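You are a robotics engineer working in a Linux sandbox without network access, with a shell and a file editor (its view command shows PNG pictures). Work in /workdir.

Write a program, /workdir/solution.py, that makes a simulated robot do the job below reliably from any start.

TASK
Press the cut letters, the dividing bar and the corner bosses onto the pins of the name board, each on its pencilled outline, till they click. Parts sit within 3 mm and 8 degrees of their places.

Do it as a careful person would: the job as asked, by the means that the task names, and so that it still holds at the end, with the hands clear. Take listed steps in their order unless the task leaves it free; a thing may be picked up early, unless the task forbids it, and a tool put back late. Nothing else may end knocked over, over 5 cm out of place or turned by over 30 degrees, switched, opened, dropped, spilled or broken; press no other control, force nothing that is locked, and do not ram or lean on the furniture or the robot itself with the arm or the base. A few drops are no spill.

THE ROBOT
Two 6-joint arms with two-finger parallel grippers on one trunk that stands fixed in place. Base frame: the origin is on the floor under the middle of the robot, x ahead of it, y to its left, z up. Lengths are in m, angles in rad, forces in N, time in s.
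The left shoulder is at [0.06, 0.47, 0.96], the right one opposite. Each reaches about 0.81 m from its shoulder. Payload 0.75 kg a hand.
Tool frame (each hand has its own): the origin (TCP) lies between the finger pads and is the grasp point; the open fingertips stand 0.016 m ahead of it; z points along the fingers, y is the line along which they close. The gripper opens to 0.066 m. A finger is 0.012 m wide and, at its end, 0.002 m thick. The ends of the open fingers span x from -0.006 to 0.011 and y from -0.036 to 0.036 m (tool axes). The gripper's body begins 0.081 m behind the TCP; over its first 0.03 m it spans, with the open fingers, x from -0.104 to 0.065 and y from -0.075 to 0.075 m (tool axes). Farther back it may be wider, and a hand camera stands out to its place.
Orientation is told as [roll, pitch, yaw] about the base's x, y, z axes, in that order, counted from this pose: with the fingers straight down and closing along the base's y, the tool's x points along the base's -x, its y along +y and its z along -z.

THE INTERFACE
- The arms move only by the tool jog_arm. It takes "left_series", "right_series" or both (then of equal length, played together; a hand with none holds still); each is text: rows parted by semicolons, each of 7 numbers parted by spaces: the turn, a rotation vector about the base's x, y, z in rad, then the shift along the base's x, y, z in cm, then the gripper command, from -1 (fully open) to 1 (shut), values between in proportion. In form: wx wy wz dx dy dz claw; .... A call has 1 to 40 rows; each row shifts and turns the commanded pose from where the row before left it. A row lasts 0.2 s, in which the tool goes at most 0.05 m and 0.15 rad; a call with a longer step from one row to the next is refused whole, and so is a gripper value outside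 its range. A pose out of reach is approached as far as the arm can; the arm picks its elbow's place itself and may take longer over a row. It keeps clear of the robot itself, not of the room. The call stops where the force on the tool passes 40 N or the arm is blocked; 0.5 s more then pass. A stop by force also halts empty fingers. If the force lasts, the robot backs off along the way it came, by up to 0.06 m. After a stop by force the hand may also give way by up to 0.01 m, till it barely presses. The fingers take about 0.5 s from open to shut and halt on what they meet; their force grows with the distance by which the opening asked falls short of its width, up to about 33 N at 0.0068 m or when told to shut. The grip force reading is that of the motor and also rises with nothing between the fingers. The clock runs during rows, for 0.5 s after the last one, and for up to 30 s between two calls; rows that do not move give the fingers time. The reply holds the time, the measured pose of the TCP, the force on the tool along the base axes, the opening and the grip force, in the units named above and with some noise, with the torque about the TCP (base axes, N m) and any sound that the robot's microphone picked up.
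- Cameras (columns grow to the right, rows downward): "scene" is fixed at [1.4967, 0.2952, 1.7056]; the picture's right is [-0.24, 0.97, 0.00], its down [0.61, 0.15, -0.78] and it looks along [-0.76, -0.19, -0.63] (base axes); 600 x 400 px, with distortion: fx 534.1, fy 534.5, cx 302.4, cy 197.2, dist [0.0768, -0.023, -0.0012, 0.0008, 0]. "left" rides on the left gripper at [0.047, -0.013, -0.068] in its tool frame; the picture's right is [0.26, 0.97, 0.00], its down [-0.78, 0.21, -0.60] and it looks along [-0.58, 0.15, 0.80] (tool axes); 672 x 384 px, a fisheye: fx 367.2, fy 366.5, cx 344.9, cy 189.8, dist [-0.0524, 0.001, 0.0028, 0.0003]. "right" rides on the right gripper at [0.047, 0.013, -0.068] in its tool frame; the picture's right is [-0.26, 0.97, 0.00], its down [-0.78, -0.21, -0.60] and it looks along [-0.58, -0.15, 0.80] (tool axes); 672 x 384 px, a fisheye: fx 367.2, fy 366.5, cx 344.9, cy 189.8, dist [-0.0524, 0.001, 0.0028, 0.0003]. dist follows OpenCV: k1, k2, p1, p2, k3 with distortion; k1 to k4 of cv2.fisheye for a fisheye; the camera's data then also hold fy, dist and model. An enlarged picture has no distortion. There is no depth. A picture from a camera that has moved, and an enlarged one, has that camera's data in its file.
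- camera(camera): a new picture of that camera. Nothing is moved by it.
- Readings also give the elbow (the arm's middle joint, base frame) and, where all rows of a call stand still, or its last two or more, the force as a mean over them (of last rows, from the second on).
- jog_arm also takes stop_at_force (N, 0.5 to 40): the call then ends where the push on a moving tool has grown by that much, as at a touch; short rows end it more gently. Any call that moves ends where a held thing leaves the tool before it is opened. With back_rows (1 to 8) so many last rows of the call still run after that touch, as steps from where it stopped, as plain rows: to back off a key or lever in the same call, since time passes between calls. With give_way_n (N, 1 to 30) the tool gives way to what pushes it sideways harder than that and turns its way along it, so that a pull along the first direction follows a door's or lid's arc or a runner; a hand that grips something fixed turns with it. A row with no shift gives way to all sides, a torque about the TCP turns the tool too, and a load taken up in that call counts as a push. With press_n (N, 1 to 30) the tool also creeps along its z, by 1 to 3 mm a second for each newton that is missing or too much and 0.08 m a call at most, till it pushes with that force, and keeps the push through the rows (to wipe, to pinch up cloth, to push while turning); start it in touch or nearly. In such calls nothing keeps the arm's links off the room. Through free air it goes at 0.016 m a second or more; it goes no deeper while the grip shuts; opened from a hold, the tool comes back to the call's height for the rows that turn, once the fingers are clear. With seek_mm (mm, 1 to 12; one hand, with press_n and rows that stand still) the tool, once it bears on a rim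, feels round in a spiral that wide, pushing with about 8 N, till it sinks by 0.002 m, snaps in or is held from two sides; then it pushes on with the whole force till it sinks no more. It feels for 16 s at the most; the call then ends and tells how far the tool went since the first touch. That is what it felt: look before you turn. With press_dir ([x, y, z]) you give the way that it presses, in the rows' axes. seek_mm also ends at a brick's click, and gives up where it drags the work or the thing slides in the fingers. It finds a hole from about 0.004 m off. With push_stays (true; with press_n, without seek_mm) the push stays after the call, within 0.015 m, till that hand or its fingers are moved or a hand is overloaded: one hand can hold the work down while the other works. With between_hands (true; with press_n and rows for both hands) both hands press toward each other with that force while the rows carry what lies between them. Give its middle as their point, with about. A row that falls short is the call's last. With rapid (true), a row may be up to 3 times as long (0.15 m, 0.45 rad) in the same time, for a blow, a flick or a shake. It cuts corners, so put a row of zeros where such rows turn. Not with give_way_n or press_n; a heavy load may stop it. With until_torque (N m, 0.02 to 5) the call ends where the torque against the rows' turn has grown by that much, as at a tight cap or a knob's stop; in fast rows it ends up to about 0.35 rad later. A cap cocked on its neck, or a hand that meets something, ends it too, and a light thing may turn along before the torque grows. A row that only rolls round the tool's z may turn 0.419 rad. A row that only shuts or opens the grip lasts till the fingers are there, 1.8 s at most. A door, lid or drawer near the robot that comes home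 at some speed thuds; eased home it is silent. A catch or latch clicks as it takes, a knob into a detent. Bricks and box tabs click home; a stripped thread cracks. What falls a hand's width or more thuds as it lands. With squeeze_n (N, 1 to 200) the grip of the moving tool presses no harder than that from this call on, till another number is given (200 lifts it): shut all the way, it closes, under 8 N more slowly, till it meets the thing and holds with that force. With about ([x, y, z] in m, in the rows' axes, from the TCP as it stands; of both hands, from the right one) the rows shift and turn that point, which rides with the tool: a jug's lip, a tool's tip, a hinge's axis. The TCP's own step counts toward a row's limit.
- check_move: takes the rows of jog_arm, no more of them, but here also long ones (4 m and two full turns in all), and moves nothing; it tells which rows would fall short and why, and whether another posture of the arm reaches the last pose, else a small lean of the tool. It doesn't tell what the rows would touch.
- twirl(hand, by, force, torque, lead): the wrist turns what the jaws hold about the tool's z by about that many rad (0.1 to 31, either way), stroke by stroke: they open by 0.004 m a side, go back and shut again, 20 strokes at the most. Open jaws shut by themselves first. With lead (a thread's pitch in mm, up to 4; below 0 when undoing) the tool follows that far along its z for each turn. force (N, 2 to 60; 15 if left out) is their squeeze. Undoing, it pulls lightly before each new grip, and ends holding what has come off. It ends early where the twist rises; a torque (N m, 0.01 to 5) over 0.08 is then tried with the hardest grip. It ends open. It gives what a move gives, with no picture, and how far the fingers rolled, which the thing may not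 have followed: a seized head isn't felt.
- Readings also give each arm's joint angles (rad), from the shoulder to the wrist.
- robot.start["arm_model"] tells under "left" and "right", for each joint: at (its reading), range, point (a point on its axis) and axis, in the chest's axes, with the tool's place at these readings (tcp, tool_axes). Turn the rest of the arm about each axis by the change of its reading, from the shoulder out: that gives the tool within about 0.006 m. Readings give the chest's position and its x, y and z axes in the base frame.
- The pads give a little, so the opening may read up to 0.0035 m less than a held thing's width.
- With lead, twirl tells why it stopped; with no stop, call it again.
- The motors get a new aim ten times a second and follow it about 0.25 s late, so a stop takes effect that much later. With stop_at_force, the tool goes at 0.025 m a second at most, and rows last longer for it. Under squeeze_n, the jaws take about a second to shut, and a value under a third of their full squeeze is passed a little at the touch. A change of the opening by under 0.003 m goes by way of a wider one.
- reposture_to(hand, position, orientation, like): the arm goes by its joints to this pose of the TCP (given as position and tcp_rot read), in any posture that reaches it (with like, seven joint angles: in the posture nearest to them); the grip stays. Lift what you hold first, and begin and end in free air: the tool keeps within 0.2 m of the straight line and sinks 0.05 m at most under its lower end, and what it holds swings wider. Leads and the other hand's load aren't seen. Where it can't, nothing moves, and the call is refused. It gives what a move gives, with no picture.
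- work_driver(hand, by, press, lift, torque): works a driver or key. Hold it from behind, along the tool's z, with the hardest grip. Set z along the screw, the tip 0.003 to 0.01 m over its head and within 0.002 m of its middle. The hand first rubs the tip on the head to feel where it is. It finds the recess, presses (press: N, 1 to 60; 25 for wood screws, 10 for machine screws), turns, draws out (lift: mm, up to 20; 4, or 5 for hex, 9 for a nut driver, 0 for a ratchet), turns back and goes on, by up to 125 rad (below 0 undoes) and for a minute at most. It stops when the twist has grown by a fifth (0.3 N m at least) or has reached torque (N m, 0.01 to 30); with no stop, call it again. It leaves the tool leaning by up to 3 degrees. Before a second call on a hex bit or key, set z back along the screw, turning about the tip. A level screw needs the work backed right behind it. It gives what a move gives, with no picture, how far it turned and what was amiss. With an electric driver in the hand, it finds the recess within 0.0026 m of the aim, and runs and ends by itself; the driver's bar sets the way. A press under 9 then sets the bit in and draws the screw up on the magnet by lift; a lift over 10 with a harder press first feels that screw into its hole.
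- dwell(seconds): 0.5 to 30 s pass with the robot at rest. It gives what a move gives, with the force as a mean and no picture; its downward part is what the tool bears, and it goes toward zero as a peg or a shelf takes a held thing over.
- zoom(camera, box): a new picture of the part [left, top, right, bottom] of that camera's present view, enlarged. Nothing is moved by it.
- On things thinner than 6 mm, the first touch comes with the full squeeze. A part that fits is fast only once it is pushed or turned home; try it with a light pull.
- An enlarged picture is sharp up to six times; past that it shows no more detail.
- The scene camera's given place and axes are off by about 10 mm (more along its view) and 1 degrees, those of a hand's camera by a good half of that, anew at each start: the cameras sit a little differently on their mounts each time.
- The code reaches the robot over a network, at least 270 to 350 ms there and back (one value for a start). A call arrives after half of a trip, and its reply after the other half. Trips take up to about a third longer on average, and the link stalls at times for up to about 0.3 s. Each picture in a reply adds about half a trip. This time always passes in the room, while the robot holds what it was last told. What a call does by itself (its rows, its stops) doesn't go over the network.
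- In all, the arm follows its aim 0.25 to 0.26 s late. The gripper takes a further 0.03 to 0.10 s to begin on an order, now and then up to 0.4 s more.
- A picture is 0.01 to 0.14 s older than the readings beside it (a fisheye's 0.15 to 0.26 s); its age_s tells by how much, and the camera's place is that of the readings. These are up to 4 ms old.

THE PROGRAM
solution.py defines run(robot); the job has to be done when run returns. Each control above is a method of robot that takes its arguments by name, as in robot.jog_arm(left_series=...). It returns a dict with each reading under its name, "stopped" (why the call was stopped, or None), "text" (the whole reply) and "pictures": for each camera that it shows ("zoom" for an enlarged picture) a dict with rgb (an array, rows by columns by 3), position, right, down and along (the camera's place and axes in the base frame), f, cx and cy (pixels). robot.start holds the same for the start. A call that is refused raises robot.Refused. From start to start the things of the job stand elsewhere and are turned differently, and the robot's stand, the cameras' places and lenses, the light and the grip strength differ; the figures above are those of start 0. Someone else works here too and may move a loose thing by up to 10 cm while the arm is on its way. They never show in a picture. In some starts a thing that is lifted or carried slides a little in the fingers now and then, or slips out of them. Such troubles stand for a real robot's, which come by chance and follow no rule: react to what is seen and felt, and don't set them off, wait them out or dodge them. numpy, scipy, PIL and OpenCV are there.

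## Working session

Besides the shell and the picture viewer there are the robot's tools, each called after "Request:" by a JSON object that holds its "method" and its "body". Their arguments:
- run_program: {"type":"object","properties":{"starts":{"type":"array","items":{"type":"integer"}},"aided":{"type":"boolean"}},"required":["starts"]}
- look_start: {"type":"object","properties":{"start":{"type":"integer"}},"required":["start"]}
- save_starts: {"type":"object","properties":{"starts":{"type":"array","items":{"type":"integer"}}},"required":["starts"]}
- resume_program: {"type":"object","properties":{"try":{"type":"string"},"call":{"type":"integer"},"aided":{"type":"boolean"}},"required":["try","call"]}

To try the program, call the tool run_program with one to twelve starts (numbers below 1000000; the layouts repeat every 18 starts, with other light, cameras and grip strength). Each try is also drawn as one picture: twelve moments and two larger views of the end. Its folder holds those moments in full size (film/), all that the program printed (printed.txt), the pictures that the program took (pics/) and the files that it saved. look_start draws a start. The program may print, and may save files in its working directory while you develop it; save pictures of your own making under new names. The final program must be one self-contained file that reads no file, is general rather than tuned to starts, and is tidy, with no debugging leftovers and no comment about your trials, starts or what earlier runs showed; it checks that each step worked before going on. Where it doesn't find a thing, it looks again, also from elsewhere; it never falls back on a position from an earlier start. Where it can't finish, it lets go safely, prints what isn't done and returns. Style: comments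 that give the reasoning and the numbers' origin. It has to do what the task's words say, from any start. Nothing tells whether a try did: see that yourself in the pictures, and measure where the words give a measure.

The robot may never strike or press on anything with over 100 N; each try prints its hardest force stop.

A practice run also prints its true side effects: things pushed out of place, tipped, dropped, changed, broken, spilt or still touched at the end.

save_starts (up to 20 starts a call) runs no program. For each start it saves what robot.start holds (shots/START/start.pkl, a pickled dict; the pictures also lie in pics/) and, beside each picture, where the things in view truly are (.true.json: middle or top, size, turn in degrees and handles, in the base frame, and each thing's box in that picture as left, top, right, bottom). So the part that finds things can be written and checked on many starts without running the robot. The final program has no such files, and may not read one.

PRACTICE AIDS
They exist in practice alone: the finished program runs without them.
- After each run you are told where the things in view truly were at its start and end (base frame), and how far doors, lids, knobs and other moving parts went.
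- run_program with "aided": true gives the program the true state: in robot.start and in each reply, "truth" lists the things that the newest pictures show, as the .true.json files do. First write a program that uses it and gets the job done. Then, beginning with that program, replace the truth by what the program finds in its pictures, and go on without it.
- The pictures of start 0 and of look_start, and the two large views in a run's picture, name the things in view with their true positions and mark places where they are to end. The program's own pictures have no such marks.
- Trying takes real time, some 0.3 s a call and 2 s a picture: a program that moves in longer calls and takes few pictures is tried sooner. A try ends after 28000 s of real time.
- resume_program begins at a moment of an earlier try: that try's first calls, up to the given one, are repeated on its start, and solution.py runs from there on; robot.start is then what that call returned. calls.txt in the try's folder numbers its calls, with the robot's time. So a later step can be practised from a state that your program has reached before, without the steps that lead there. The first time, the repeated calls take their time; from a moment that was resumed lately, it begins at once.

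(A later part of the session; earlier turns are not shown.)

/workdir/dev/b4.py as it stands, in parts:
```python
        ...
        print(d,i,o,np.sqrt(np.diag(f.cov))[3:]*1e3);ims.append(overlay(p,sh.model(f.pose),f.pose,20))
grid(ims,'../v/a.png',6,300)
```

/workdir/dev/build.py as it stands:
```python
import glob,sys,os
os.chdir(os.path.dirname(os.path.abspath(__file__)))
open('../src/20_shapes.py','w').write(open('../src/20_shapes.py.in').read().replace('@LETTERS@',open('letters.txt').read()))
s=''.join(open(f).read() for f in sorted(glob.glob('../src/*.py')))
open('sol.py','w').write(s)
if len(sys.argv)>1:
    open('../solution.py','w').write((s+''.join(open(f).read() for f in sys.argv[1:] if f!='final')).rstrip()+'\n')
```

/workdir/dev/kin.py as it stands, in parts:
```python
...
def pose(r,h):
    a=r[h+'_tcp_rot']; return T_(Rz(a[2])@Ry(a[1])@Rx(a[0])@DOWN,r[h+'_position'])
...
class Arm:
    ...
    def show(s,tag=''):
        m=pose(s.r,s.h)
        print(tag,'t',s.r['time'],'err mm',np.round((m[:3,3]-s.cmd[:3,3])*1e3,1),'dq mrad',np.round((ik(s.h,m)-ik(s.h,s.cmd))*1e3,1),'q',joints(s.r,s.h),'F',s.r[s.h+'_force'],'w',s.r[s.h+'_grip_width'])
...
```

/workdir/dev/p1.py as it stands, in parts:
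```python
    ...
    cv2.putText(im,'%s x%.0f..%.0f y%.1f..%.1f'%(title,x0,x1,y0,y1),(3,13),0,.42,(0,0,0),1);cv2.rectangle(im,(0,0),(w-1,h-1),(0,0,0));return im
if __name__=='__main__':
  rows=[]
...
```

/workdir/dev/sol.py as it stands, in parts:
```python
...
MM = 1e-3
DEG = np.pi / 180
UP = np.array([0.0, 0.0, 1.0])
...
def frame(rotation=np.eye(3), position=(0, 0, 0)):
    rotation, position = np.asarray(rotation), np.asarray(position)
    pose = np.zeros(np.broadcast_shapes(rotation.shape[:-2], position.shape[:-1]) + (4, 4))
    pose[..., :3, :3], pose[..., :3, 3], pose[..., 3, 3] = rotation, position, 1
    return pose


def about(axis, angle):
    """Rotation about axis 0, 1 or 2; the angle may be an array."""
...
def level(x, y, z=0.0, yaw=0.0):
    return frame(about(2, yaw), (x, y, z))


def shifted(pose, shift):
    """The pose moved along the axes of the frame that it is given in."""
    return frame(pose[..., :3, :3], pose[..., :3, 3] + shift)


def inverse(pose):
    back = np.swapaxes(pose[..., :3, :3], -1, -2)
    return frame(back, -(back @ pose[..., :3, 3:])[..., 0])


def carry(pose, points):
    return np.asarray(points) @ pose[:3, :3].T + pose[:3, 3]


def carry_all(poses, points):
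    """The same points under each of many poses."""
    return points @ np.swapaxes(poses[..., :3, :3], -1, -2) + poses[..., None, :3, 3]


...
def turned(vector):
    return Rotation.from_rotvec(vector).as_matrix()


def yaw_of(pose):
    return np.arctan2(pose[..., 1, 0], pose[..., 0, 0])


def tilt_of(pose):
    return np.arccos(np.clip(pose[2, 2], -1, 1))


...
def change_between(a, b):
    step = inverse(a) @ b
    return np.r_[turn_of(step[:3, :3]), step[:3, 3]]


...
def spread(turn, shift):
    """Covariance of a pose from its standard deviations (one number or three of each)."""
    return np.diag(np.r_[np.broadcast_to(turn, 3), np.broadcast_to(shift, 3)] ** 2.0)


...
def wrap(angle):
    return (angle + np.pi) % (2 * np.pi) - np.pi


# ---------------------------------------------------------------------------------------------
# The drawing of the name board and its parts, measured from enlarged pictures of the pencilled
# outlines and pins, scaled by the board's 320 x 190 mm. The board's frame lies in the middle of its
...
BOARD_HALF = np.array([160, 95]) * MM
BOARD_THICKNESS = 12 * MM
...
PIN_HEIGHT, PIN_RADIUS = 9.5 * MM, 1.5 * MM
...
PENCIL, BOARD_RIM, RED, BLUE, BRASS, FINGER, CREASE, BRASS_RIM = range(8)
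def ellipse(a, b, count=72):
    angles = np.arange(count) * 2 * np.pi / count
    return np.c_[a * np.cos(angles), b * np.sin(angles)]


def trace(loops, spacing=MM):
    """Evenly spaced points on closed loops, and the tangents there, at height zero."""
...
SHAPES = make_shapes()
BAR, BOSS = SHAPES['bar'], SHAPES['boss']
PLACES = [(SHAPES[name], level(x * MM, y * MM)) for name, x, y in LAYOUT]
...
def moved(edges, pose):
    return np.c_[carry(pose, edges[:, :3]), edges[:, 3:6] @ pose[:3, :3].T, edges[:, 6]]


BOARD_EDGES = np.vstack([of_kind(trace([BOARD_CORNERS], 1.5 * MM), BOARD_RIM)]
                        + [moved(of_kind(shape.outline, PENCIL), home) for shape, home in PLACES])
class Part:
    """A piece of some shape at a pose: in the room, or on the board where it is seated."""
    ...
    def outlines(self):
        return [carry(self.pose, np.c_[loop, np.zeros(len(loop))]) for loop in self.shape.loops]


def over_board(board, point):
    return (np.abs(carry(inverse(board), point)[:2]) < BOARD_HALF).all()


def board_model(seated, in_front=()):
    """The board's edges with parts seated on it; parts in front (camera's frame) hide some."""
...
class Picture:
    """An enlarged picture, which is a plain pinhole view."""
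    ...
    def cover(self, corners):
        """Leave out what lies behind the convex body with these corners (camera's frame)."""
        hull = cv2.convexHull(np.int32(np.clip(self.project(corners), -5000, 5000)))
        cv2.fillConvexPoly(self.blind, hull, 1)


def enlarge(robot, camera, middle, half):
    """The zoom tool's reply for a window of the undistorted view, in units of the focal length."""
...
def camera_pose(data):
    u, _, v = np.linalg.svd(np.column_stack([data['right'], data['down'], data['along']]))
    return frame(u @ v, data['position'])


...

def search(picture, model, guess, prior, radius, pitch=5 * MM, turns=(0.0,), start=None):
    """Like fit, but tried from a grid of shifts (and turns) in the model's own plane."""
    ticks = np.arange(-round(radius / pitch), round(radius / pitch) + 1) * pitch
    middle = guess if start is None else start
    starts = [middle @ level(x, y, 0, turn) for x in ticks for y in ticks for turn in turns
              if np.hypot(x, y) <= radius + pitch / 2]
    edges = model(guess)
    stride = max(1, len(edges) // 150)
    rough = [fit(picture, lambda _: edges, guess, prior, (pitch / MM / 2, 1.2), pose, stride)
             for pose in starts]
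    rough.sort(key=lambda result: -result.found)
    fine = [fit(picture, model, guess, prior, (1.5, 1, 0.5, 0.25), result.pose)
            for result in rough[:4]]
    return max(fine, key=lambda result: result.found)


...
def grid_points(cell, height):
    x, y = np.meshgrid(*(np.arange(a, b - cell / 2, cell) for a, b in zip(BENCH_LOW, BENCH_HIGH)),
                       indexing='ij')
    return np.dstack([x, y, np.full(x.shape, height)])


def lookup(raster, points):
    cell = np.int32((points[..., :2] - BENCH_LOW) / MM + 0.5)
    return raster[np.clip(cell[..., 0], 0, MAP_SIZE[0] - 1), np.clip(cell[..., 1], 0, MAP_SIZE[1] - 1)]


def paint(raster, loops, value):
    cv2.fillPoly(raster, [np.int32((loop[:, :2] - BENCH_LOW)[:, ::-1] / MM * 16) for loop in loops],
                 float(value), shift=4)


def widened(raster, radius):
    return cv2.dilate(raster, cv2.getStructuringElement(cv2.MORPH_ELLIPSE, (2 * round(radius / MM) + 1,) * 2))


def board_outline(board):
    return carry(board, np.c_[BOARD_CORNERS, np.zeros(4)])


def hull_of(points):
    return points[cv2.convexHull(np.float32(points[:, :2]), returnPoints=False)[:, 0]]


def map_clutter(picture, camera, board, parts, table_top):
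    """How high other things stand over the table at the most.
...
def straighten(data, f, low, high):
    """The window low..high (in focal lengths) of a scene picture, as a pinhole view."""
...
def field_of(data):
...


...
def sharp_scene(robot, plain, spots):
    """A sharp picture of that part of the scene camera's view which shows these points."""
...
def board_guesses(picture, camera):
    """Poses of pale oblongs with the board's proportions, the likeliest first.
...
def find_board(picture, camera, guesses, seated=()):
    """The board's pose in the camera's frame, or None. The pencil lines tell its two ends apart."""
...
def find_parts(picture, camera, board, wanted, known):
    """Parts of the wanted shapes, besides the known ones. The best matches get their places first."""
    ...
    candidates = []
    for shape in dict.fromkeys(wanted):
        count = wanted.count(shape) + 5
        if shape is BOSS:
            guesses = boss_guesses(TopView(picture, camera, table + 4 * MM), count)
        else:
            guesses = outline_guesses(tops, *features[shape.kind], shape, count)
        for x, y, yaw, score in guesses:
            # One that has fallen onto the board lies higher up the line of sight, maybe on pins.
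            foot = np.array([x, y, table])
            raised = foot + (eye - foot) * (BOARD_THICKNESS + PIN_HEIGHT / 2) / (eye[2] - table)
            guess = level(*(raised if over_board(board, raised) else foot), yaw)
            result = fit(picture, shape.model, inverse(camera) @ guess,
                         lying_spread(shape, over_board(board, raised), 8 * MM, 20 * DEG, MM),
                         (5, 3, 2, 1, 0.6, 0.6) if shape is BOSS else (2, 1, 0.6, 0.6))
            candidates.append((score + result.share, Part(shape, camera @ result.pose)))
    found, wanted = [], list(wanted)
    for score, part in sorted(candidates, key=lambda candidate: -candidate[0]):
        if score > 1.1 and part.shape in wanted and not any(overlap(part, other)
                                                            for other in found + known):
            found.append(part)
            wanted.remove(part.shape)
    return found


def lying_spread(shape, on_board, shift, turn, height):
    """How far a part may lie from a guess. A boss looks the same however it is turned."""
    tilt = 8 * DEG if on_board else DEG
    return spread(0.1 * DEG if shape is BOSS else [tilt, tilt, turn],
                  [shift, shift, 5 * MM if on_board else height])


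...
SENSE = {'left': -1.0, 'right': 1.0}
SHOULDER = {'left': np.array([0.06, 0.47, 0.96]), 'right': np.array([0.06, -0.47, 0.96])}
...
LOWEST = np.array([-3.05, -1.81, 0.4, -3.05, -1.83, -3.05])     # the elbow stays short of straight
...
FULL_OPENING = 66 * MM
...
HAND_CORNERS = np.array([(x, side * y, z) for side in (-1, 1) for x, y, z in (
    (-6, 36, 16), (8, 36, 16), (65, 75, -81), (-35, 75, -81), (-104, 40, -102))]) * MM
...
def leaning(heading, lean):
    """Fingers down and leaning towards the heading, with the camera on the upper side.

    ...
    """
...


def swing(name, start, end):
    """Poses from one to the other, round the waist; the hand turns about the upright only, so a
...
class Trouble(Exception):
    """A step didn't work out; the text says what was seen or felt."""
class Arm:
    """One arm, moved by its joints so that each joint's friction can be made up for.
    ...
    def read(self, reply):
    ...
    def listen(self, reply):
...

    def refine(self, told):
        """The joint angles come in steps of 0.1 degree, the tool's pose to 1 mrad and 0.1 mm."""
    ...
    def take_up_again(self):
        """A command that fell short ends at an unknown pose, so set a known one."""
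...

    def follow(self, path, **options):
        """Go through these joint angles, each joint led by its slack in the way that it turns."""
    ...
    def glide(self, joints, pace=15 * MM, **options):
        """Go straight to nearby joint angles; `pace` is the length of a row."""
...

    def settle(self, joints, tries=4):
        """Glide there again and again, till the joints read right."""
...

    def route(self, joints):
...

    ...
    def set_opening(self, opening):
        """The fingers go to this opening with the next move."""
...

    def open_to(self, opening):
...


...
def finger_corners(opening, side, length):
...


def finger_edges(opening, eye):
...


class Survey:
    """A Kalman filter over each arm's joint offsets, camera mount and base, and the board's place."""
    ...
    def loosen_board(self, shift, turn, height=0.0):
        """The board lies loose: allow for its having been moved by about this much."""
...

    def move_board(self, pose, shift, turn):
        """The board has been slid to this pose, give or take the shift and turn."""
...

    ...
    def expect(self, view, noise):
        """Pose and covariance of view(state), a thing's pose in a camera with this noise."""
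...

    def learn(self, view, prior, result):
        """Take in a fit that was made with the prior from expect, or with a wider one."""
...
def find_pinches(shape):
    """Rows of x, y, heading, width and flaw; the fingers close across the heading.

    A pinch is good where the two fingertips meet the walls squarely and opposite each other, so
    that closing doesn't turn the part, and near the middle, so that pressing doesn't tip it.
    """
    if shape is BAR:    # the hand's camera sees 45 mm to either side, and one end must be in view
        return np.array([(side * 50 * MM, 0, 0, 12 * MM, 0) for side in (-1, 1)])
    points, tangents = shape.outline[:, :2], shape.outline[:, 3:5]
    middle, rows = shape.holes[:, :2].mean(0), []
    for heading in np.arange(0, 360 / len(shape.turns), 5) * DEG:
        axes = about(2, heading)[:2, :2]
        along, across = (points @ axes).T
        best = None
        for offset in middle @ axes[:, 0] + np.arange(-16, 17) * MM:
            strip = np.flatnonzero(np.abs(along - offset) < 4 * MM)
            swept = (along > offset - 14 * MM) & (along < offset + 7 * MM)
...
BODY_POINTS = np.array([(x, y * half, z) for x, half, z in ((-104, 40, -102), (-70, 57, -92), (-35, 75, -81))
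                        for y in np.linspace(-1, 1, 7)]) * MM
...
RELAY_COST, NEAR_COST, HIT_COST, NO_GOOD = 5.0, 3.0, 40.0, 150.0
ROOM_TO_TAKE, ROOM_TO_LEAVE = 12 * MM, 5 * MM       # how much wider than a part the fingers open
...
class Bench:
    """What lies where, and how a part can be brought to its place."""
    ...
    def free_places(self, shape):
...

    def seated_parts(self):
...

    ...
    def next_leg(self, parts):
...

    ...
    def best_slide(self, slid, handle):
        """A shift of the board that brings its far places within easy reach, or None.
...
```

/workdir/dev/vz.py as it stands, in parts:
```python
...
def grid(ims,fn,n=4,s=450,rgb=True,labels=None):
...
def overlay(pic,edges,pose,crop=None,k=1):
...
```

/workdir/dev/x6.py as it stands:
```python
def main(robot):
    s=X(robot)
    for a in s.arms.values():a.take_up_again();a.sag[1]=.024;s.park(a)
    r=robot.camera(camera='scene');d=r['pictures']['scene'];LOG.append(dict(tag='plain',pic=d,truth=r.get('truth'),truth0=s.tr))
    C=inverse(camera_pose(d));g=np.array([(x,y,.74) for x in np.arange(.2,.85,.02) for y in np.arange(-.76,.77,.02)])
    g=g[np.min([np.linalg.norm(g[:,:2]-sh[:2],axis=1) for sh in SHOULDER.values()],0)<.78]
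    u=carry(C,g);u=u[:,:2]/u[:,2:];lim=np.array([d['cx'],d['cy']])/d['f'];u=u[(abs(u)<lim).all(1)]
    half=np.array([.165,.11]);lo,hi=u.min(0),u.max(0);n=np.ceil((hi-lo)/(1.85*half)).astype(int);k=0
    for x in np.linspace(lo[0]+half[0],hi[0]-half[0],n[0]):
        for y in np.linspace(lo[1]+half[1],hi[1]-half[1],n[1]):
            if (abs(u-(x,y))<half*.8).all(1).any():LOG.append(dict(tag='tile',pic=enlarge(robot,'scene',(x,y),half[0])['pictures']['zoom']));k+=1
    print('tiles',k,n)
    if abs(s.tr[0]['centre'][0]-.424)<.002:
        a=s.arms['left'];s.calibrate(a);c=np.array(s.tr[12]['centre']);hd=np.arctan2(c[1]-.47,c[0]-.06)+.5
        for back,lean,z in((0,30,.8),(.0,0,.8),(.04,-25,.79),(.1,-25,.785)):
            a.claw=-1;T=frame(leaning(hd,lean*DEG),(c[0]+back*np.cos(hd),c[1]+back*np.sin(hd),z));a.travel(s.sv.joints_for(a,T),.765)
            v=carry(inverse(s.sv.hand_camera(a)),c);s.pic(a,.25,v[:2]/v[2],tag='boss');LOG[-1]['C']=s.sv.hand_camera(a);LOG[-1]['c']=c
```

View /workdir/v/a.png

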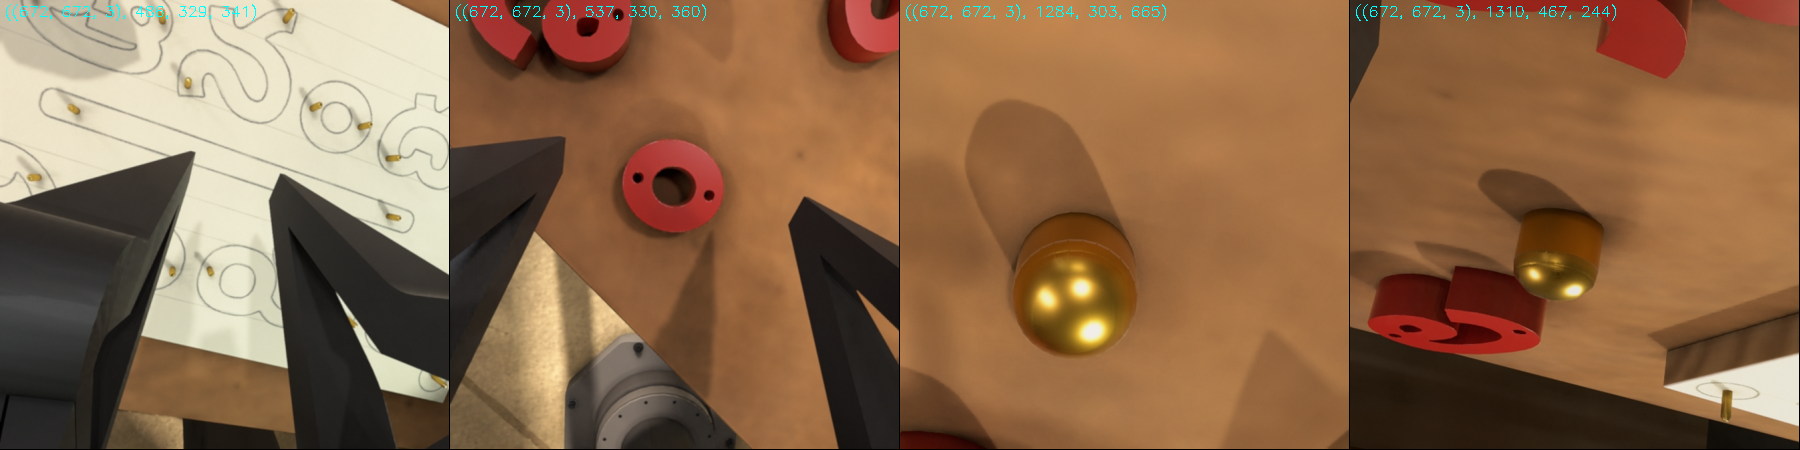

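```bash
cd /workdir/src; python3 - <<'E'
p='60_grips.py';s=open(p).read()
s=s.replace('''    if shape is BAR:    # the hand's camera sees 45 mm to either side, and one end must be in view
        return np.array([(side * 50 * MM, 0, 0, 12 * MM, 0) for side in (-1, 1)])
''','''    if shape is BAR:    # anywhere between its holes, though the far one gets harder to aim
        return np.array([(x * MM, 0, 0, 12 * MM, (x / 35) ** 2) for x in (-50, -25, 0, 25, 50)])
''')
open(p,'w').write(s)
p='35_finding.py';s=open(p).read()
i=s.index("            # One that has fallen");j=s.index("            candidates.append")
s=s[:i]+'''            # One that lies on the board is higher up the line of sight; a letter may rest on pins.
            foot = np.array([x, y, table])
            raised = foot + (eye - foot) * (BOARD_THICKNESS + 3 * MM * (shape is not BOSS)) / (eye[2] - table)
            on_board = over_board(board, raised)
            result = fit(picture, shape.model, inverse(camera) @ level(*(raised if on_board else foot), yaw),
                         lying_spread(shape, on_board, 20 * DEG),
                         (5, 3, 2, 1, 0.6, 0.6) if shape is BOSS else (2, 1, 0.6, 0.6))
'''+s[j:]
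i=s.index("def lying_spread")
s=s[:i]+'''def lying_spread(shape, on_board, turn):
    """How far a part may lie from a guess. A boss looks the same however it is turned."""
    if shape is BOSS:
        return spread(0.1 * DEG, [8 * MM, 8 * MM, 0.5 * MM])
    tilt, height = (6 * DEG, 5 * MM) if on_board else (1.5 * DEG, MM)
    return spread([tilt, tilt, turn], [8 * MM, 8 * MM, height])


'''
open(p,'w').write(s)
E
cat > 80_hand.py <<'E'
# ---------------------------------------------------------------------------------------------
# What one hand does: look, take, carry, lay down and press on.
# ---------------------------------------------------------------------------------------------

LOOK_HEIGHT = 40 * MM       # over a part; it is then in view between the open fingers
CARRY_HEIGHT = 46 * MM      # over the table: 17 mm above a seated boss, and a short way to fall
ENGAGED = 6.5 * MM          # a part that has sunk to this height has its pins 3 mm deep in its holes
MOST_PRESS = 22             # N; letters click at about 4 N and bosses at about 10 N


def misfit(shape, goal, pose):
    """How far a part's worst hole is beside its pin, and how high its holes are over the board."""
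    holes = carry(inverse(goal) @ pose, shape.holes) - shape.holes
    return np.linalg.norm(holes[:, :2], axis=1).max(), holes[:, 2]


class Hand:
    """An arm with its camera. `held` is the pose of the part in its fingers, in the tool frame."""

    def __init__(self, arm, bench):
        self.arm, self.bench, self.survey = arm, bench, bench.survey
        self.part = self.held = None

    def tool(self):
        return self.survey.tool(self.arm)

    def joints_for(self, pose):
        return self.survey.joints_for(self.arm, pose)

    # ---- Looking

    def look(self, wide=False):
        """An enlarged picture: 64 degrees across, or 100 to take in the bar."""
        reply = enlarge(self.arm.robot, self.arm.name, (0, -0.05), 1.2 if wide else 0.62)
        picture = Picture(reply['pictures']['zoom'])
        self.arm.listen(reply)
        self.arm.refine(picture.told @ inverse(self.arm.mount))
        self.cover_fingers(picture)
        return picture

    def cover_fingers(self, picture):
        picture.blind[:] = 0
        for side in (-1, 1):
            corners = finger_corners(self.arm.opening - MM, side, 70 * MM)
            picture.cover(carry(inverse(self.survey.mount(self.arm)), corners))

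    def see_fingers(self, picture):
        """Where the fingers are in the picture tells how the camera is mounted."""
        def view(state):
            return inverse(self.survey.mount(self.arm, state))

        def model(pose):
            return finger_edges(self.arm.opening, inverse(pose)[:3, 3])

        guess, prior = self.survey.expect(view, spread(0.1 * DEG, 0.15 * MM))
        picture.blind[:] = 0
        result = fit(picture, model, guess, prior)
        if result.share < 0.7:
            result = max((search(picture, model, guess, prior, 9 * MM, 3 * MM, start=guess @ level(0, 0, z))
                          for z in (-6 * MM, 0, 6 * MM)), key=lambda one: one.found)
        if result.share > 0.5:
            self.survey.learn(view, prior, result)
        self.cover_fingers(picture)
        return result.share > 0.5

    def see_board(self, picture, in_front=()):
        """The board's pose by this picture. A right fit finds over half of the edges, a wrong one a quarter."""
        def view(state):
            return inverse(self.survey.camera(self.arm, state)) @ self.survey.board(state)

        model = board_model(list(self.bench.seated.values()), in_front)
        guess, prior = self.survey.expect(view, spread(0.12 * DEG, 0.4 * MM))
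        result = fit(picture, model, guess, prior, (3, 2, 1, 0.5, 0.25))
        if result.share < 0.6:
            prior = prior + spread([0.2 * DEG, 0.2 * DEG, 2 * DEG], [10 * MM, 10 * MM, MM])
            wider = search(picture, model, guess, prior, 32 * MM, 7 * MM, (-4 * DEG, 0, 4 * DEG))
            if wider.found > 1.2 * result.found and wider.share > 0.42:
                self.survey.loosen_board(10 * MM, 2 * DEG)
                result = wider
            guess, prior = self.survey.expect(view, spread(0.12 * DEG, 0.4 * MM))
            result = fit(picture, model, guess, prior, (1, 0.5, 0.25), result.pose)
        if result.share < 0.42 or result.found < 40:
            raise Trouble(f'the {self.arm.name} camera shows no board where it was')
        self.survey.learn(view, prior, result)
        return self.survey.camera(self.arm) @ result.pose

    def see_lying(self, picture, shape, pose):
        """Where a part lies that should be near this pose. Its depth also calibrates the arm."""
        table = self.survey.table()

        def view(state):
            return inverse(self.survey.camera(self.arm, state)) @ shifted(pose, (self.survey.table(state) - table) * UP)

        guess, prior = self.survey.expect(view, spread(0.12 * DEG, 0.4 * MM))
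        prior = prior + lying_spread(shape, pose[2, 3] > table + 6 * MM, 5 * DEG)
        result = search(picture, shape.model, guess, prior, 18 * MM, 6 * MM, (0, -6 * DEG, 6 * DEG),
                        (2, 1, 0.6) if shape is BOSS else (1.5, 1, 0.5, 0.25))
        if result.share < 0.45:
            raise Trouble(f'the {self.arm.name} camera shows no {shape.name} where it was')
        if shape is not BOSS:
            self.survey.learn(view, prior, result)
            return self.survey.camera(self.arm) @ result.pose
        # A boss's size tells little of its depth, so follow the line of sight down to where it stands.
        camera = self.survey.camera(self.arm)
        ray = carry(camera @ result.pose, 10 * MM * UP) - camera[:3, 3]
        middle = camera[:3, 3] + ray * (pose[2, 3] + 10 * MM - camera[2, 3]) / ray[2]
        return level(*middle[:2], pose[2, 3], yaw_of(pose))

    def see_held(self, picture):
        """Measure anew how the part sits in the fingers; it may have slid in them."""
        shape, mount = self.part.shape, self.survey.mount(self.arm)
        guess = inverse(mount) @ self.held
        prior = spread(0.2 * DEG if shape is BOSS else 1.5 * DEG, 2 * MM)
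        result = fit(picture, shape.model, guess, prior, (2, 1, 0.5, 0.5, 0.25))
        if result.share < 0.5:
            prior = spread(0.2 * DEG if shape is BOSS else 8 * DEG, 5 * MM)
            result = max(result, search(picture, shape.model, guess, prior, 8 * MM, 4 * MM),
                         key=lambda one: one.found)
        if result.share < 0.35:
            raise Trouble(f'the {self.arm.name} camera shows no {shape.name} in the fingers')
        self.held = mount @ result.pose
        return result.pose

    def measure(self, home):
        """Where the held part has to go. One picture shows it and the board, so the arm's errors drop out."""
        picture = self.look(self.part.shape is BAR)
        seen = self.see_held(picture)
        goal = self.see_board(picture, [Part(self.part.shape, seen)]) @ home
        self.held = self.survey.mount(self.arm) @ seen
        return goal

    # ---- Moving

    def travel(self, joints):
        """Move the empty hand, well above all that lies under its way."""
        corners = carry_all(self.survey.tool(self.arm, joints=self.arm.route(joints)), HAND_CORNERS)
        tallest = lookup(widened(self.bench.clutter, 20 * MM), corners).max()
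        self.arm.travel(joints, self.survey.table() + max(tallest, 35 * MM) + 35 * MM)

    def park(self):
        if np.abs(self.arm.joints - Arm.PARKED).max() > 0.1:
            self.travel(Arm.PARKED)

    def rise(self, height):
        self.arm.glide(self.joints_for(shifted(self.tool(), height * UP)))

    def settle_at(self, pose, tries):
        joints = self.joints_for(pose)
        if joints[2] < LOWEST[2] or abs(joints[5] - self.arm.joints[5]) > 1:
            raise Trouble(f'the {self.arm.name} arm is badly placed for the next move')
        self.arm.settle(joints, tries)
        return pose[:3, 3] - self.tool()[:3, 3]

    def view_board(self, sideways, lean, opening, depth):
        """Look down on the board, at a point this far in from its edges on the arm's side."""
        board, shoulder = self.survey.board(), SHOULDER[self.arm.name]
        spot = np.clip(carry(inverse(board), shoulder)[:2], depth - BOARD_HALF, BOARD_HALF - depth)
        way = (carry(board, np.r_[spot, 0]) - shoulder) * (1, 1, 0)
        rotation = leaning(np.arctan2(way[1], way[0]) - SENSE[self.arm.name] * sideways, lean)
        for share in np.arange(1, 0.5, -0.02):
            joints = self.joints_for(frame(rotation, (*(shoulder + share * way)[:2], board[2, 3] + 80 * MM)))
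            if joints[2] > 0.7:
                break
        self.arm.set_opening(opening)
        self.travel(joints)
        return self.look()

    def calibrate(self):
        """Views with the wrist turned different ways tell the joints' offsets apart."""
        good = 0
        for view in ((0.5, 30 * DEG, 40 * MM, 80 * MM), (-0.7, 38 * DEG, 20 * MM, 50 * MM),
                     (1.5, 20 * DEG, 56 * MM, 50 * MM), (-0.4, 38 * DEG, 30 * MM, 95 * MM),
                     (0.9, 38 * DEG, 50 * MM, 30 * MM), (-1.3, 25 * DEG, 40 * MM, 30 * MM)):
            picture = self.view_board(*view)
            try:
                if self.see_fingers(picture):
                    self.see_board(picture)
                    good += 1
            except Trouble as trouble:
                print(f'Looking from elsewhere: {trouble}.')
            if good == 3:
                return
        raise Trouble(f'the {self.arm.name} arm could not be calibrated')

    # ---- Taking and carrying

    def take(self, leg):
        """Find the part again from close by, and shut the fingers on it."""
        shape, arm = leg.part.shape, self.arm
        arm.set_opening(FULL_OPENING)
        self.travel(self.joints_for(shifted(leg.start @ leg.grip, LOOK_HEIGHT * UP)))
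        leg.start = self.see_lying(self.look(shape is BAR), shape, leg.start)
        leg.part.pose = leg.start
        arm.set_opening(leg.width + ROOM_TO_TAKE)
        self.settle_at(shifted(leg.start @ leg.grip, 17 * MM * UP), 3)
        if np.linalg.norm(self.settle_at(leg.start @ leg.grip, 4)) > 3.5 * MM:
            raise Trouble(f'the fingers did not get down beside the {shape.name}')
        arm.open_to(0)
        self.part, self.held = leg.part, inverse(self.tool()) @ leg.start
        if not -3.5 * MM < arm.opening - leg.width < 1.5 * MM:      # the pads give a little
            self.release()
            raise Trouble(f'the fingers did not shut to the width of the {shape.name}')

    def check_hold(self):
        if self.arm.opening < 4 * MM:
            raise Trouble(f'the {self.part.shape.name} has left the fingers')

    def carry_to(self, goal, height):
        """Bring the part to this height over the goal, no higher on the way than is needed."""
        start, end = self.tool(), goal @ inverse(self.held)
        lift = self.survey.table() + CARRY_HEIGHT - np.array([(start @ self.held)[2, 3], goal[2, 3]])
        path = swing(self.arm.name, shifted(start, lift[0] * UP), shifted(end, lift[1] * UP))
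        points = carry_all(path, np.vstack([carry(self.held, self.part.shape.corners[::5]), BODY_POINTS]))
        below = lookup(widened(self.bench.heights(self.part), 8 * MM), points) + self.survey.table()
        joints = self.joints_for(shifted(path, max((below + 15 * MM - points[..., 2]).max(), 0) * UP))
        if np.abs(np.diff(np.vstack([self.arm.joints, joints]), axis=0)).max() > 0.8:
            raise Trouble(f'the {self.arm.name} arm has no smooth way to carry the {self.part.shape.name}')
        self.arm.glide(joints[0], 10 * MM)
        self.check_hold()
        self.arm.follow(joints[1:])
        self.check_hold()
        self.settle_at(shifted(end, height * UP), 1)

    def lay_down(self, goal):
        """Set the part down till it bears on what is below, and let go."""
        self.settle_at(shifted(goal, 8 * MM * UP) @ inverse(self.held), 3)
        short = self.settle_at(shifted(goal, -MM * UP) @ inverse(self.held), 2)[2]
        if short < -7 * MM:
            raise Trouble(f'the {self.part.shape.name} met something above its spot')
        self.part.pose = shifted(self.tool() @ self.held, (goal - self.tool() @ self.held)[2, 3] * UP)
        self.release()

    def release(self):
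        """Open just enough to clear the part, not its neighbours, and draw back upwards."""
        self.part = self.held = None
        self.arm.open_to(self.arm.opening + ROOM_TO_LEAVE + MM)
        self.rise(LOOK_HEIGHT)

    # ---- Pressing on

    def slopes(self):
        """How the held part turns and shifts, in its own axes, with each joint."""
        now = self.tool() @ self.held
        near = self.survey.tool(self.arm, joints=self.arm.joints + 1e-5 * np.eye(6)) @ self.held
        return np.column_stack([change_between(now, pose) / 1e-5 for pose in near])

    def creep(self, goal, drop):
        """One small step towards the spot over the goal, and downwards by `drop`.

        Steps over 1.2 mm would shake the joints. The shoulder only ever goes down: turned round,
        it would stick for 20 mm of command and let the other joints pull the part aside.
        """
        lever, slopes = self.part.shape.lever, self.slopes()
        wanted = np.r_[-change_between(goal, self.tool() @ self.held)[:5], -drop]
        weights = 1 / np.r_[np.full(2, min(DEG, 0.8 * MM / lever)), 0.2 * MM / lever, np.array([0.2, 0.2, 0.3]) * MM]
        for shoulder in (1, 0):
            weighted = slopes * weights[:, None] * [1, shoulder, 1, 1, 1, 1]
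            step = np.linalg.solve(weighted.T @ weighted + np.eye(6) / 0.01 ** 2, weighted.T @ (wanted * weights))
            if step[1] >= 0:
                break
        size = np.linalg.norm((slopes @ step).reshape(2, 3), axis=1) / (0.006, 1.2 * MM)
        self.arm.play([self.arm.aim + step / max(*size, 1)])
        self.check_hold()

    def line_up(self, home):
        """Bring the holes over the pins, 2 mm above their tips."""
        shape = self.part.shape
        goal = self.measure(home)
        self.settle_at(shifted(goal, 22 * MM * UP) @ inverse(self.held), 3)
        self.settle_at(shifted(goal, 16 * MM * UP) @ inverse(self.held), 1)
        for _ in range(3):
            for _ in range(14):
                beside, heights = misfit(shape, goal, self.tool() @ self.held)
                if beside < 0.4 * MM and heights.min() < PIN_HEIGHT + 2.5 * MM:
                    break
                self.creep(goal, np.clip(heights.min() - PIN_HEIGHT - 2 * MM, 0, 0.9 * MM))
            goal = self.measure(home)
            if misfit(shape, goal, self.tool() @ self.held)[0] < 0.8 * MM:
                break
        return goal

    def thread_on(self, home):
        """Lower the part onto its pins; tell whether they are in its holes.

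        A hole finds its pin from 0.7 mm off. Where the part rests on the tips instead, it is
        measured again and then led round in a ring under a light touch.
        """
        shape, goal = self.part.shape, self.line_up(home)
        free = np.mean([self.arm.force[2], 2.5])        # friction reads as 2 to 3 N on the way down
        for x, y in [(0, 0), (0, 0), *ellipse(0.9 * MM, 0.9 * MM, 6)]:
            aim, bearing = goal @ level(x, y), 0
            for _ in range(20):
                beside, heights = misfit(shape, aim, self.tool() @ self.held)
                touching = self.arm.force[2] > free + 3
                bearing += touching
                if heights.min() < 2.5 * MM or bearing > (2 if beside < 0.3 * MM else 7):
                    break
                at_tips = heights.min() > PIN_HEIGHT - MM and beside > 0.45 * MM
                self.creep(aim, 0 if touching else 0.3 * MM if at_tips else 0.9 * MM)
            if (x, y) == (0, 0) or heights.max() < ENGAGED + MM:
                self.survey.loosen_board(0.5 * MM, 0.2 * DEG)
                goal = self.measure(home)
                beside, heights = misfit(shape, goal, self.tool() @ self.held)
                if heights.max() < ENGAGED and beside < 1.5 * MM:
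                    return True
                if heights.min() < ENGAGED and beside > 2.5 * MM:       # down beside the pins
                    return False
        return False

    def press(self):
        """Push straight down, harder and harder, till it clicks; tell whether it did.

        The joints act as springs, so each is given the extra angle that its share of the force needs.
        """
        arm = self.arm
        clicks, aim, per_newton = arm.clicks, arm.aim, -self.slopes()[5] / Arm.STIFFNESS
        for force in range(2, MOST_PRESS + 1, 2):
            arm.play([aim + force * per_newton])
            if arm.clicks > clicks or arm.force[2] > MOST_PRESS:
                break
        for share in (0.6, 0.3):
            arm.play([aim + share * force * per_newton])
        self.survey.loosen_board(MM, 0.5 * DEG)

    def inspect(self, shape, home):
        """Look at a part that has been let go on the board: its pose, and its place's."""
        self.arm.open_to(FULL_OPENING)
        picture = self.look(shape is BAR)
        camera = self.survey.camera(self.arm)
        result = fit(picture, shape.model, inverse(camera) @ self.survey.board() @ home,
                     spread(0.1 * DEG if shape is BOSS else 2 * DEG, 3 * MM), (3, 2, 1, 0.5, 0.25))
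        goal = self.see_board(picture, [Part(shape, result.pose)]) @ home
        if result.share < 0.35:
            raise Trouble(f'the {self.arm.name} camera shows no {shape.name} on its outline')
        return self.survey.camera(self.arm) @ result.pose, goal


E
cat > 90_job.py <<'E'
# ---------------------------------------------------------------------------------------------
# The job.
# ---------------------------------------------------------------------------------------------

class Job:
    MOST_TROUBLES = 6       # with one shape, before it is given up

    def __init__(self, robot):
        self.robot, self.survey = robot, Survey()
        self.bench = Bench(self.survey, [Arm(robot, name) for name in SENSE])
        self.hands = {arm: Hand(arm, self.bench) for arm in self.bench.arms}
        self.scene_camera = camera_pose(robot.start['pictures']['scene'])
        self.slid = np.zeros(3)
        self.troubles = dict.fromkeys(SHAPES.values(), 0)

    def use(self, arm):
        """The hand of this arm, with the other one out of the way."""
        for other, hand in self.hands.items():
            if other is not arm:
                hand.park()
        return self.hands[arm]

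    def missing(self):
        """The shapes of parts that are neither seated nor known to lie anywhere."""
        shapes = [shape for index, (shape, _) in enumerate(PLACES) if index not in self.bench.seated]
        for part in self.bench.loose:
            shapes.remove(part.shape)
        return shapes

    # ---- Finding the board and the parts

    def scene(self, whole_bench):
        """A sharp scene picture with the arms out of the way, and the board's pose in that camera."""
        for hand in self.hands.values():
            hand.park()
        for _ in range(3):
            plain = self.robot.camera(camera='scene')['pictures']['scene']
            guesses = board_guesses(straighten(plain, plain['f'], *field_of(plain))[0], self.scene_camera)[:2]
            if whole_bench:
                guesses.insert(0, self.survey.board())
                spots = grid_points(20 * MM, self.survey.table()).reshape(-1, 3)
                reach = np.min([np.linalg.norm(spots - shoulder, axis=1) for shoulder in SHOULDER.values()], 0)
                spots = spots[(reach < 0.81) & (spots[:, 0] > 0.22)]
            elif guesses:
                spots = np.vstack([carry(guess, BOARD_EDGES[::20, :3] * 1.1) for guess in guesses])
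            else:
                continue
            picture = sharp_scene(self.robot, plain, spots)
            seen = find_board(picture, self.scene_camera, guesses, list(self.bench.seated.values()))
            if seen is not None:
                return picture, seen
        raise Trouble('the scene camera shows no board')

    def prepare(self):
        """Find the board, and bring both arms and the scene camera into agreement about it."""
        for arm in self.hands:
            arm.take_up_again()     # the first command isn't quite the pose that is read
            arm.travel(Arm.PARKED, arm.told[2, 3] - 30 * MM)
        for _ in range(3):
            _, before = self.scene(False)
            board = self.scene_camera @ before
            self.survey.state[Survey.BOARD] = *board[:3, 3], yaw_of(board)
            self.survey.loosen_board(15 * MM, 1.5 * DEG, 12 * MM)
            try:
                for arm in self.hands:
                    self.use(arm).calibrate()
                picture, seen = self.scene(True)
                if np.linalg.norm(change_between(before, seen)[3:5]) < 3 * MM:
                    self.scene_camera = self.survey.board() @ inverse(seen)
                    return self.take_stock(picture, seen)
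            except Trouble as trouble:
                print(f'Looking for the board again: {trouble}.')
        raise Trouble('the board could not be measured')

    def take_stock(self, picture, seen):
        """Find all parts that aren't seated, and what else stands about."""
        bench, board = self.bench, self.scene_camera @ seen
        if np.linalg.norm((board - self.survey.board())[:2, 3]) > 5 * MM or abs(
                wrap(yaw_of(board) - yaw_of(self.survey.board()))) > 1.5 * DEG:
            self.survey.move_board(board, 4 * MM, DEG)
        board = self.survey.board()
        bench.loose = []
        bench.loose = find_parts(picture, self.scene_camera, board, self.missing(), bench.seated_parts())
        parts = bench.loose + bench.seated_parts()
        paint(bench.table_top, [hull_of(np.vstack([board_outline(board)] + [part.outlines()[0] for part in parts]))], 1)
        bench.clutter = map_clutter(picture, self.scene_camera, board, parts, bench.table_top)

    def look_around(self):
        """Look for missing parts with the hands' cameras, from high over the bench."""
        for arm, bearing, radius in itertools.product(self.hands, (0.0, 0.6, -0.4), (0.4, 0.58)):
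            if not self.missing():
                return
            hand, heading = self.use(arm), SENSE[arm.name] * bearing
            spot = SHOULDER[arm.name][:2] + radius * np.array([np.cos(heading), np.sin(heading)])
            arm.set_opening(FULL_OPENING)
            hand.travel(hand.joints_for(frame(leaning(heading + 0.6, 30 * DEG), (*spot, self.survey.table() + 0.17))))
            self.bench.loose += find_parts(hand.look(), self.survey.camera(arm), self.survey.board(),
                                           self.missing(), self.bench.loose + self.bench.seated_parts())

    # ---- One part

    def on_its_pins(self, shape, pose):
        """The place, and its pose on the board, whose pins a part at this pose is over; else None."""
        for place, turn in itertools.product(self.bench.free_places(shape), shape.turns):
            home = PLACES[place][1] @ level(0, 0, 0, turn)
            off = change_between(self.survey.board() @ home, pose)
            if np.linalg.norm(off[3:5]) < 2.5 * MM and abs(off[2]) < 3 * DEG and off[5] < ENGAGED + MM:
                return place, home
        return None

    def seat(self, hand, leg):
        """Thread the held part on and press it home, then see that it lies right."""
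        shape, clicks = leg.part.shape, hand.arm.clicks
        again = self.on_its_pins(shape, leg.start)
        place, home = again or (leg.place, leg.goal)
        if not again:
            hand.carry_to(self.survey.board() @ home, 24 * MM)
            for _ in range(2):
                if hand.thread_on(home):
                    break
                hand.rise(14 * MM)
            else:
                raise Trouble(f'the {shape.name} did not go onto its pins')
        if hand.arm.clicks == clicks:
            hand.press()
        clicked = hand.arm.clicks > clicks
        if clicked:
            self.bench.loose.remove(leg.part)
            self.bench.seated[place] = Part(shape, home)
            self.draw_nearer(hand)
        hand.release()
        if clicked:
            del self.bench.seated[place]
            self.bench.loose.append(leg.part)
        leg.part.pose, goal = hand.inspect(shape, home)
        beside, heights = misfit(shape, goal, leg.part.pose)
        # One that had clicked before stays silent, so after a second full press its height decides.
        if beside > 2 * MM or heights.mean() > (3 if clicked else 1.2) * MM or not (clicked or again):
            raise Trouble(f'the {shape.name} lies {beside / MM:.1f} mm beside its pins and '
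                          f'{heights.mean() / MM:.1f} mm high, {"after" if clicked else "with no"} click')
        self.bench.loose.remove(leg.part)
        self.bench.seated[place] = Part(shape, home)

    def draw_nearer(self, hand):
        """Where far places are barely in reach, slide the board by the part that has just clicked."""
        shift = None if hand.part.shape is BOSS else self.bench.best_slide(self.slid, hand.tool()[:3, 3])
        if shift is not None:
            start = hand.tool()
            hand.arm.glide(hand.joints_for(shifted(start, shift - MM * UP)), 3 * MM)
            shift = (hand.tool() - start)[:3, 3] * (1, 1, 0)
            self.slid += shift
            self.survey.move_board(shifted(self.survey.board(), shift), 3 * MM, 2 * DEG)

    def carry_out(self, leg):
        hand = self.use(leg.arm)
        hand.take(leg)
        if leg.place is not None or self.on_its_pins(leg.part.shape, leg.start):
            return self.seat(hand, leg)
        goal = self.survey.board() @ leg.goal
        hand.carry_to(goal, 24 * MM)
        if over_board(self.survey.board(), goal[:3, 3]):
            goal = hand.measure(leg.goal)
        else:
            hand.see_held(hand.look(leg.part.shape is BAR))
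        hand.lay_down(goal)

    def make_safe(self, hand, spot):
        """After trouble: put back what is still held, open the fingers and rise."""
        try:
            if hand.part and hand.arm.opening > 4 * MM:
                hand.carry_to(spot, 24 * MM)
                hand.lay_down(spot)
        except Trouble as trouble:
            print(f'Letting go where it is: {trouble}.')
        hand.release()

    # ---- All parts

    def finish_kind(self, kind):
        """Seat all parts of one kind. After any trouble, things are found anew and planned anew."""
        def pending(shape):
            return shape.kind == kind and self.troubles[shape] < self.MOST_TROUBLES

        for _ in range(80):
            if not any(pending(shape) and self.bench.free_places(shape) for shape in self.troubles):
                return
            parts = [part for part in self.bench.loose if pending(part.shape)]
            leg = self.bench.next_leg(parts) if parts else None
            if leg and leg.cost < NO_GOOD:
                try:
                    self.carry_out(leg)
                    continue
                except Trouble as trouble:
                    print(f'Trying again: {trouble}.')
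                    self.troubles[leg.part.shape] += 1
                    self.make_safe(self.hands[leg.arm], leg.start)
            else:
                print('Looking again: a part is missing or out of reach.')
                for shape in self.troubles:
                    self.troubles[shape] += 3 * (pending(shape) and bool(self.bench.free_places(shape)))
            self.take_stock(*self.scene(True))
            if any(map(pending, self.missing())):
                self.look_around()

    def report(self):
        left = [shape.name for index, (shape, _) in enumerate(PLACES) if index not in self.bench.seated]
        print(f'Not pressed on: {", ".join(left)}.' if left else 'All 13 parts are pressed on.')


def run(robot):
    job = Job(robot)
    try:
        job.prepare()
        for kind in (RED, BLUE, BRASS):     # letters, bar, bosses: the order that the task names
            job.finish_kind(kind)
    except (Trouble, robot.Refused) as trouble:
        print(f'Giving up: {trouble}.')
    for hand in job.hands.values():
        try:
            if hand.part:
                hand.release()
            hand.park()
        except (Trouble, robot.Refused) as trouble:
            print(f'The {hand.arm.name} arm is not parked: {trouble}.')
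    job.report()
E
python3 - <<'E'
p='30_vision.py';s=open(p).read()
s=s.replace("def search(picture, model, guess, prior, radius, pitch=5 * MM, turns=(0.0,), start=None):","def search(picture, model, guess, prior, radius, pitch, turns=(0.0,), windows=(1.5, 1, 0.5, 0.25), start=None):")
s=s.replace("""    fine = [fit(picture, model, guess, prior, (1.5, 1, 0.5, 0.25), result.pose)
            for result in rough[:4]]""","""    fine = [fit(picture, model, guess, prior, windows, result.pose) for result in rough[:4]]""")
open(p,'w').write(s)
E
cd ../dev; cat > x_debug.py <<'E'


# ======== dev tracing (not part of the final program) ========
import pickle, time, functools, traceback
np.set_printoptions(suppress=True, linewidth=220, precision=2)
LOG = []; TF = open('trace.txt', 'w'); DEPTH = [0]; T0 = time.time(); SIM = [0]
def c6(c): return np.r_[c[:3] / DEG, c[3:] / MM]
def tr(*a):
    print('%5.0f' % SIM[0], ' ' * DEPTH[0], *a, file=TF, flush=True)
def hook(owner, name, after=None, before=None, quiet=False):
    f = getattr(owner, name) if not isinstance(owner, dict) else owner[name]
    @functools.wraps(f)
    def g(*a, **k):
        if not quiet: tr(name, before(*a, **k) if before else ''); DEPTH[0] += 1
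        try:
            r = f(*a, **k)
        except Trouble as e:
            if not quiet: tr('!!', name, e)
            raise
        finally:
            if not quiet: DEPTH[0] -= 1
        if after: after(r, *a, **k)
        return r
    if isinstance(owner, dict): owner[name] = g
    else: setattr(owner, name, g)
def _read(r, a, reply):
    SIM[0] = reply.get('time', SIM[0])
    if reply.get('heard') or reply.get('stopped'): tr('  HEARD', reply.get('heard'), 'STOP', reply.get('stopped'))
hook(Arm, 'read', _read, quiet=True)
def _look(p, h, *a, **k):
    LOG.append(dict(tag='%d' % SIM[0], arm=h.arm.name, jpg=cv2.imencode('.jpg', np.uint8(p.rgb), [1, 97, cv2.IMWRITE_JPEG_SAMPLING_FACTOR, 0x111111])[1], f=p.f, centre=p.centre, told=p.told,
                    joints=h.arm.joints, opening=h.arm.opening, state=h.survey.state.copy(), mount=h.survey.mount(h.arm), camera=h.survey.camera(h.arm), held=h.held, fits=[],
                    seated=[(q.shape.name, q.pose) for q in h.bench.seated.values()]))
    p.log = LOG[-1]; tr('  pic', len(LOG) - 1)
hook(Hand, 'look', _look, quiet=True)
_fit0, _search0, INSEARCH = fit, search, [0]
def _note(what, p, model, guess, r):
    if hasattr(p, 'log') and not INSEARCH[0]:
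        e = model(r.pose); p.log['fits'].append((np.float32(e[::2]), r.pose))
        tr('   %s %s %.2f %d' % (what, sorted(set(np.int32(e[:, 6]).tolist())), r.share, r.found), c6(change_between(guess, r.pose)))
def fit(p, model, guess, *a, **k):
    r = _fit0(p, model, guess, *a, **k); _note('fit', p, model, guess, r); return r
def search(p, model, guess, *a, **k):
    INSEARCH[0] += 1
    r = _search0(p, model, guess, *a, **k); INSEARCH[0] -= 1; _note('search', p, model, guess, r); return r
def _creep(r, h, goal, drop):
    tr('  c', c6(change_between(goal, h.tool() @ h.held)), 'drop %.1f' % (drop / MM), 'lag', np.round((h.arm.joints - h.arm.aim) * 1e3, 1), 'F', h.arm.force)
hook(Hand, 'creep', _creep, quiet=True)
hook(Hand, 'measure', lambda g, h, home: tr('  REL', c6(change_between(g, h.tool() @ h.held)), 'q', h.arm.joints), quiet=True)
hook(Hand, 'settle_at', lambda r, h, pose, n: tr('  settled', n, r * 1e3, 'sag', np.round(h.arm.sag * 1e3), 'F', h.arm.force), quiet=True)
hook(Hand, 'inspect', lambda r, h, *a: tr('  FINAL', c6(change_between(r[1], r[0]))))
hook(Hand, 'take', lambda r, h, leg: tr('  opening %.1f of %.1f' % (h.arm.opening / MM, leg.width / MM), 'held-grip', c6(change_between(inverse(leg.grip), h.held))))
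hook(Hand, 'thread_on', lambda r, h, home: tr('  threaded', r))
hook(Hand, 'calibrate', lambda r, h: tr('  state', h.survey.state[h.survey.JOINTS[h.arm.name].start:][:18] * 1e3, h.survey.state[36:]))
for n in ('carry_to', 'lay_down', 'release', 'line_up'): hook(Hand, n)
_press0 = Hand.press
def _press(h):
    play = h.arm.play; z0 = (h.tool() @ h.held)
    def p(*a, **k):
        play(*a, **k); tr('  p', c6(change_between(z0, h.tool() @ h.held)), 'F', h.arm.force, 'op %.1f' % (h.arm.opening / MM))
    h.arm.play = p
    try: return _press0(h)
    finally: del h.arm.play
Hand.press = _press
hook(Job, 'carry_out', before=lambda j, l: '===== %s %s cost %.1f place %s from %s to %s lean %.0f real %.0f' % (l.arm.name, l.part.shape.name, l.cost, l.place, l.start[:3, 3] * 1e3, l.goal[:3, 3] * 1e3, 180 - tilt_of(l.grip) / DEG, time.time() - T0))
def _stock(r, j, p, seen):
    tr('  stock', [(q.shape.name, *np.round(q.pose[:3, 3] * 1e3).astype(int).tolist(), int(yaw_of(q.pose) / DEG)) for q in j.bench.loose], 'missing', [s.name for s in j.missing()], 'board', j.survey.state[36:] * 1e3)
    LOG.append(dict(tag='scene%d' % SIM[0], jpg=cv2.imencode('.jpg', np.uint8(np.clip(p.rgb, 0, 255)), [1, 95])[1], f=p.f, centre=p.centre, told=p.told, camera=j.scene_camera, board=j.survey.board(),
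                    seated=[(q.shape.name, q.pose) for q in j.bench.seated.values()],
                    fits=[(np.float32(q.shape.model(inverse(j.scene_camera) @ q.pose)[::3]), inverse(j.scene_camera) @ q.pose) for q in j.bench.loose]))
    tr('  pic', len(LOG) - 1)
hook(Job, 'take_stock', _stock)
hook(Job, 'draw_nearer', lambda r, j, h: tr('  slid', j.slid * 1e3), quiet=True)
for n in ('make_safe', 'look_around', 'scene'): hook(Job, n)
_run0 = run
def run(robot):
    try: _run0(robot)
    finally:
        pickle.dump(LOG, open('D.pkl', 'wb')); print('sim %.0f real %.0f' % (SIM[0], time.time() - T0))
E
cat > show.py <<'E'
import sys,pickle,glob
from sol import *;from vz import *
def load(run,start):return pickle.load(open(glob.glob('../runs/%03d_start%s'%(int(run),start))[0]+'/D.pkl','rb'))
def picture(l):
    T=l['told'];return Picture(dict(rgb=cv2.imdecode(l['jpg'],1),f=l['f'],cx=l['centre'][0],cy=l['centre'][1],right=T[:3,0],down=T[:3,1],along=T[:3,2],position=T[:3,3]))
if __name__=='__main__':
    ims=[];lab=[];n=int(sys.argv[2])
    for spec in sys.argv[3:]:
        st,sel=spec.split(':');L=load(sys.argv[1],st)
        for i in eval('np.r_[%s]'%sel.replace('-',':')):
            if i>=len(L):break
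            l=L[i];E=[moved(e,T) for e,T in l['fits']]
            ims.append(overlay(picture(l),np.vstack(E) if E else np.zeros((0,7)),np.eye(4)));lab.append('%s:%d t%s'%(st,i,l['tag']))
    grid(ims,'../v/a.png',n,1900//n if n>2 else 900*(3-n),labels=lab)
E
python3 build.py x_debug.py; python3 -m pyflakes sol.py 2>&1 | head; python3 -c "import sol"
```

```text
python3.13: No module named pyflakes
```

```bash
cd /workdir/dev; cat > lint.py <<'E'
import ast,builtins,sys,re
src=open('sol.py').read();t=ast.parse(src)
defined=set(dir(builtins));used=[];attrs=set();defs=set()
for n in ast.walk(t):
    if isinstance(n,(ast.FunctionDef,ast.ClassDef)):defined.add(n.name);defs.add(n.name)
    elif isinstance(n,ast.Name):
        (defined.add(n.id) if isinstance(n.ctx,ast.Store) else used.append(n.id))
        if isinstance(n.ctx,ast.Store) and n.id.isupper():defs.add(n.id)
    elif isinstance(n,ast.arg):defined.add(n.arg)
    elif isinstance(n,ast.alias):defined.add(n.asname or n.name)
    elif isinstance(n,ast.ExceptHandler) and n.name:defined.add(n.name)
    elif isinstance(n,ast.Attribute):attrs.add(n.attr)
print('undefined',set(used)-defined);print('unused',defs-set(used)-attrs-{'run','__init__'})
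print('lines',src.count('\n'),'long',[i+1 for i,l in enumerate(src.split('\n')) if len(l)>110])
E
python3 build.py x_debug.py; python3 lint.py
```

```text
undefined set()
unused {'tilt_of', 'fuse'}
lines 2010 long [592, 1410, 1441, 1515, 1540, 1703, 1706, 1827, 1870, 1881]
```

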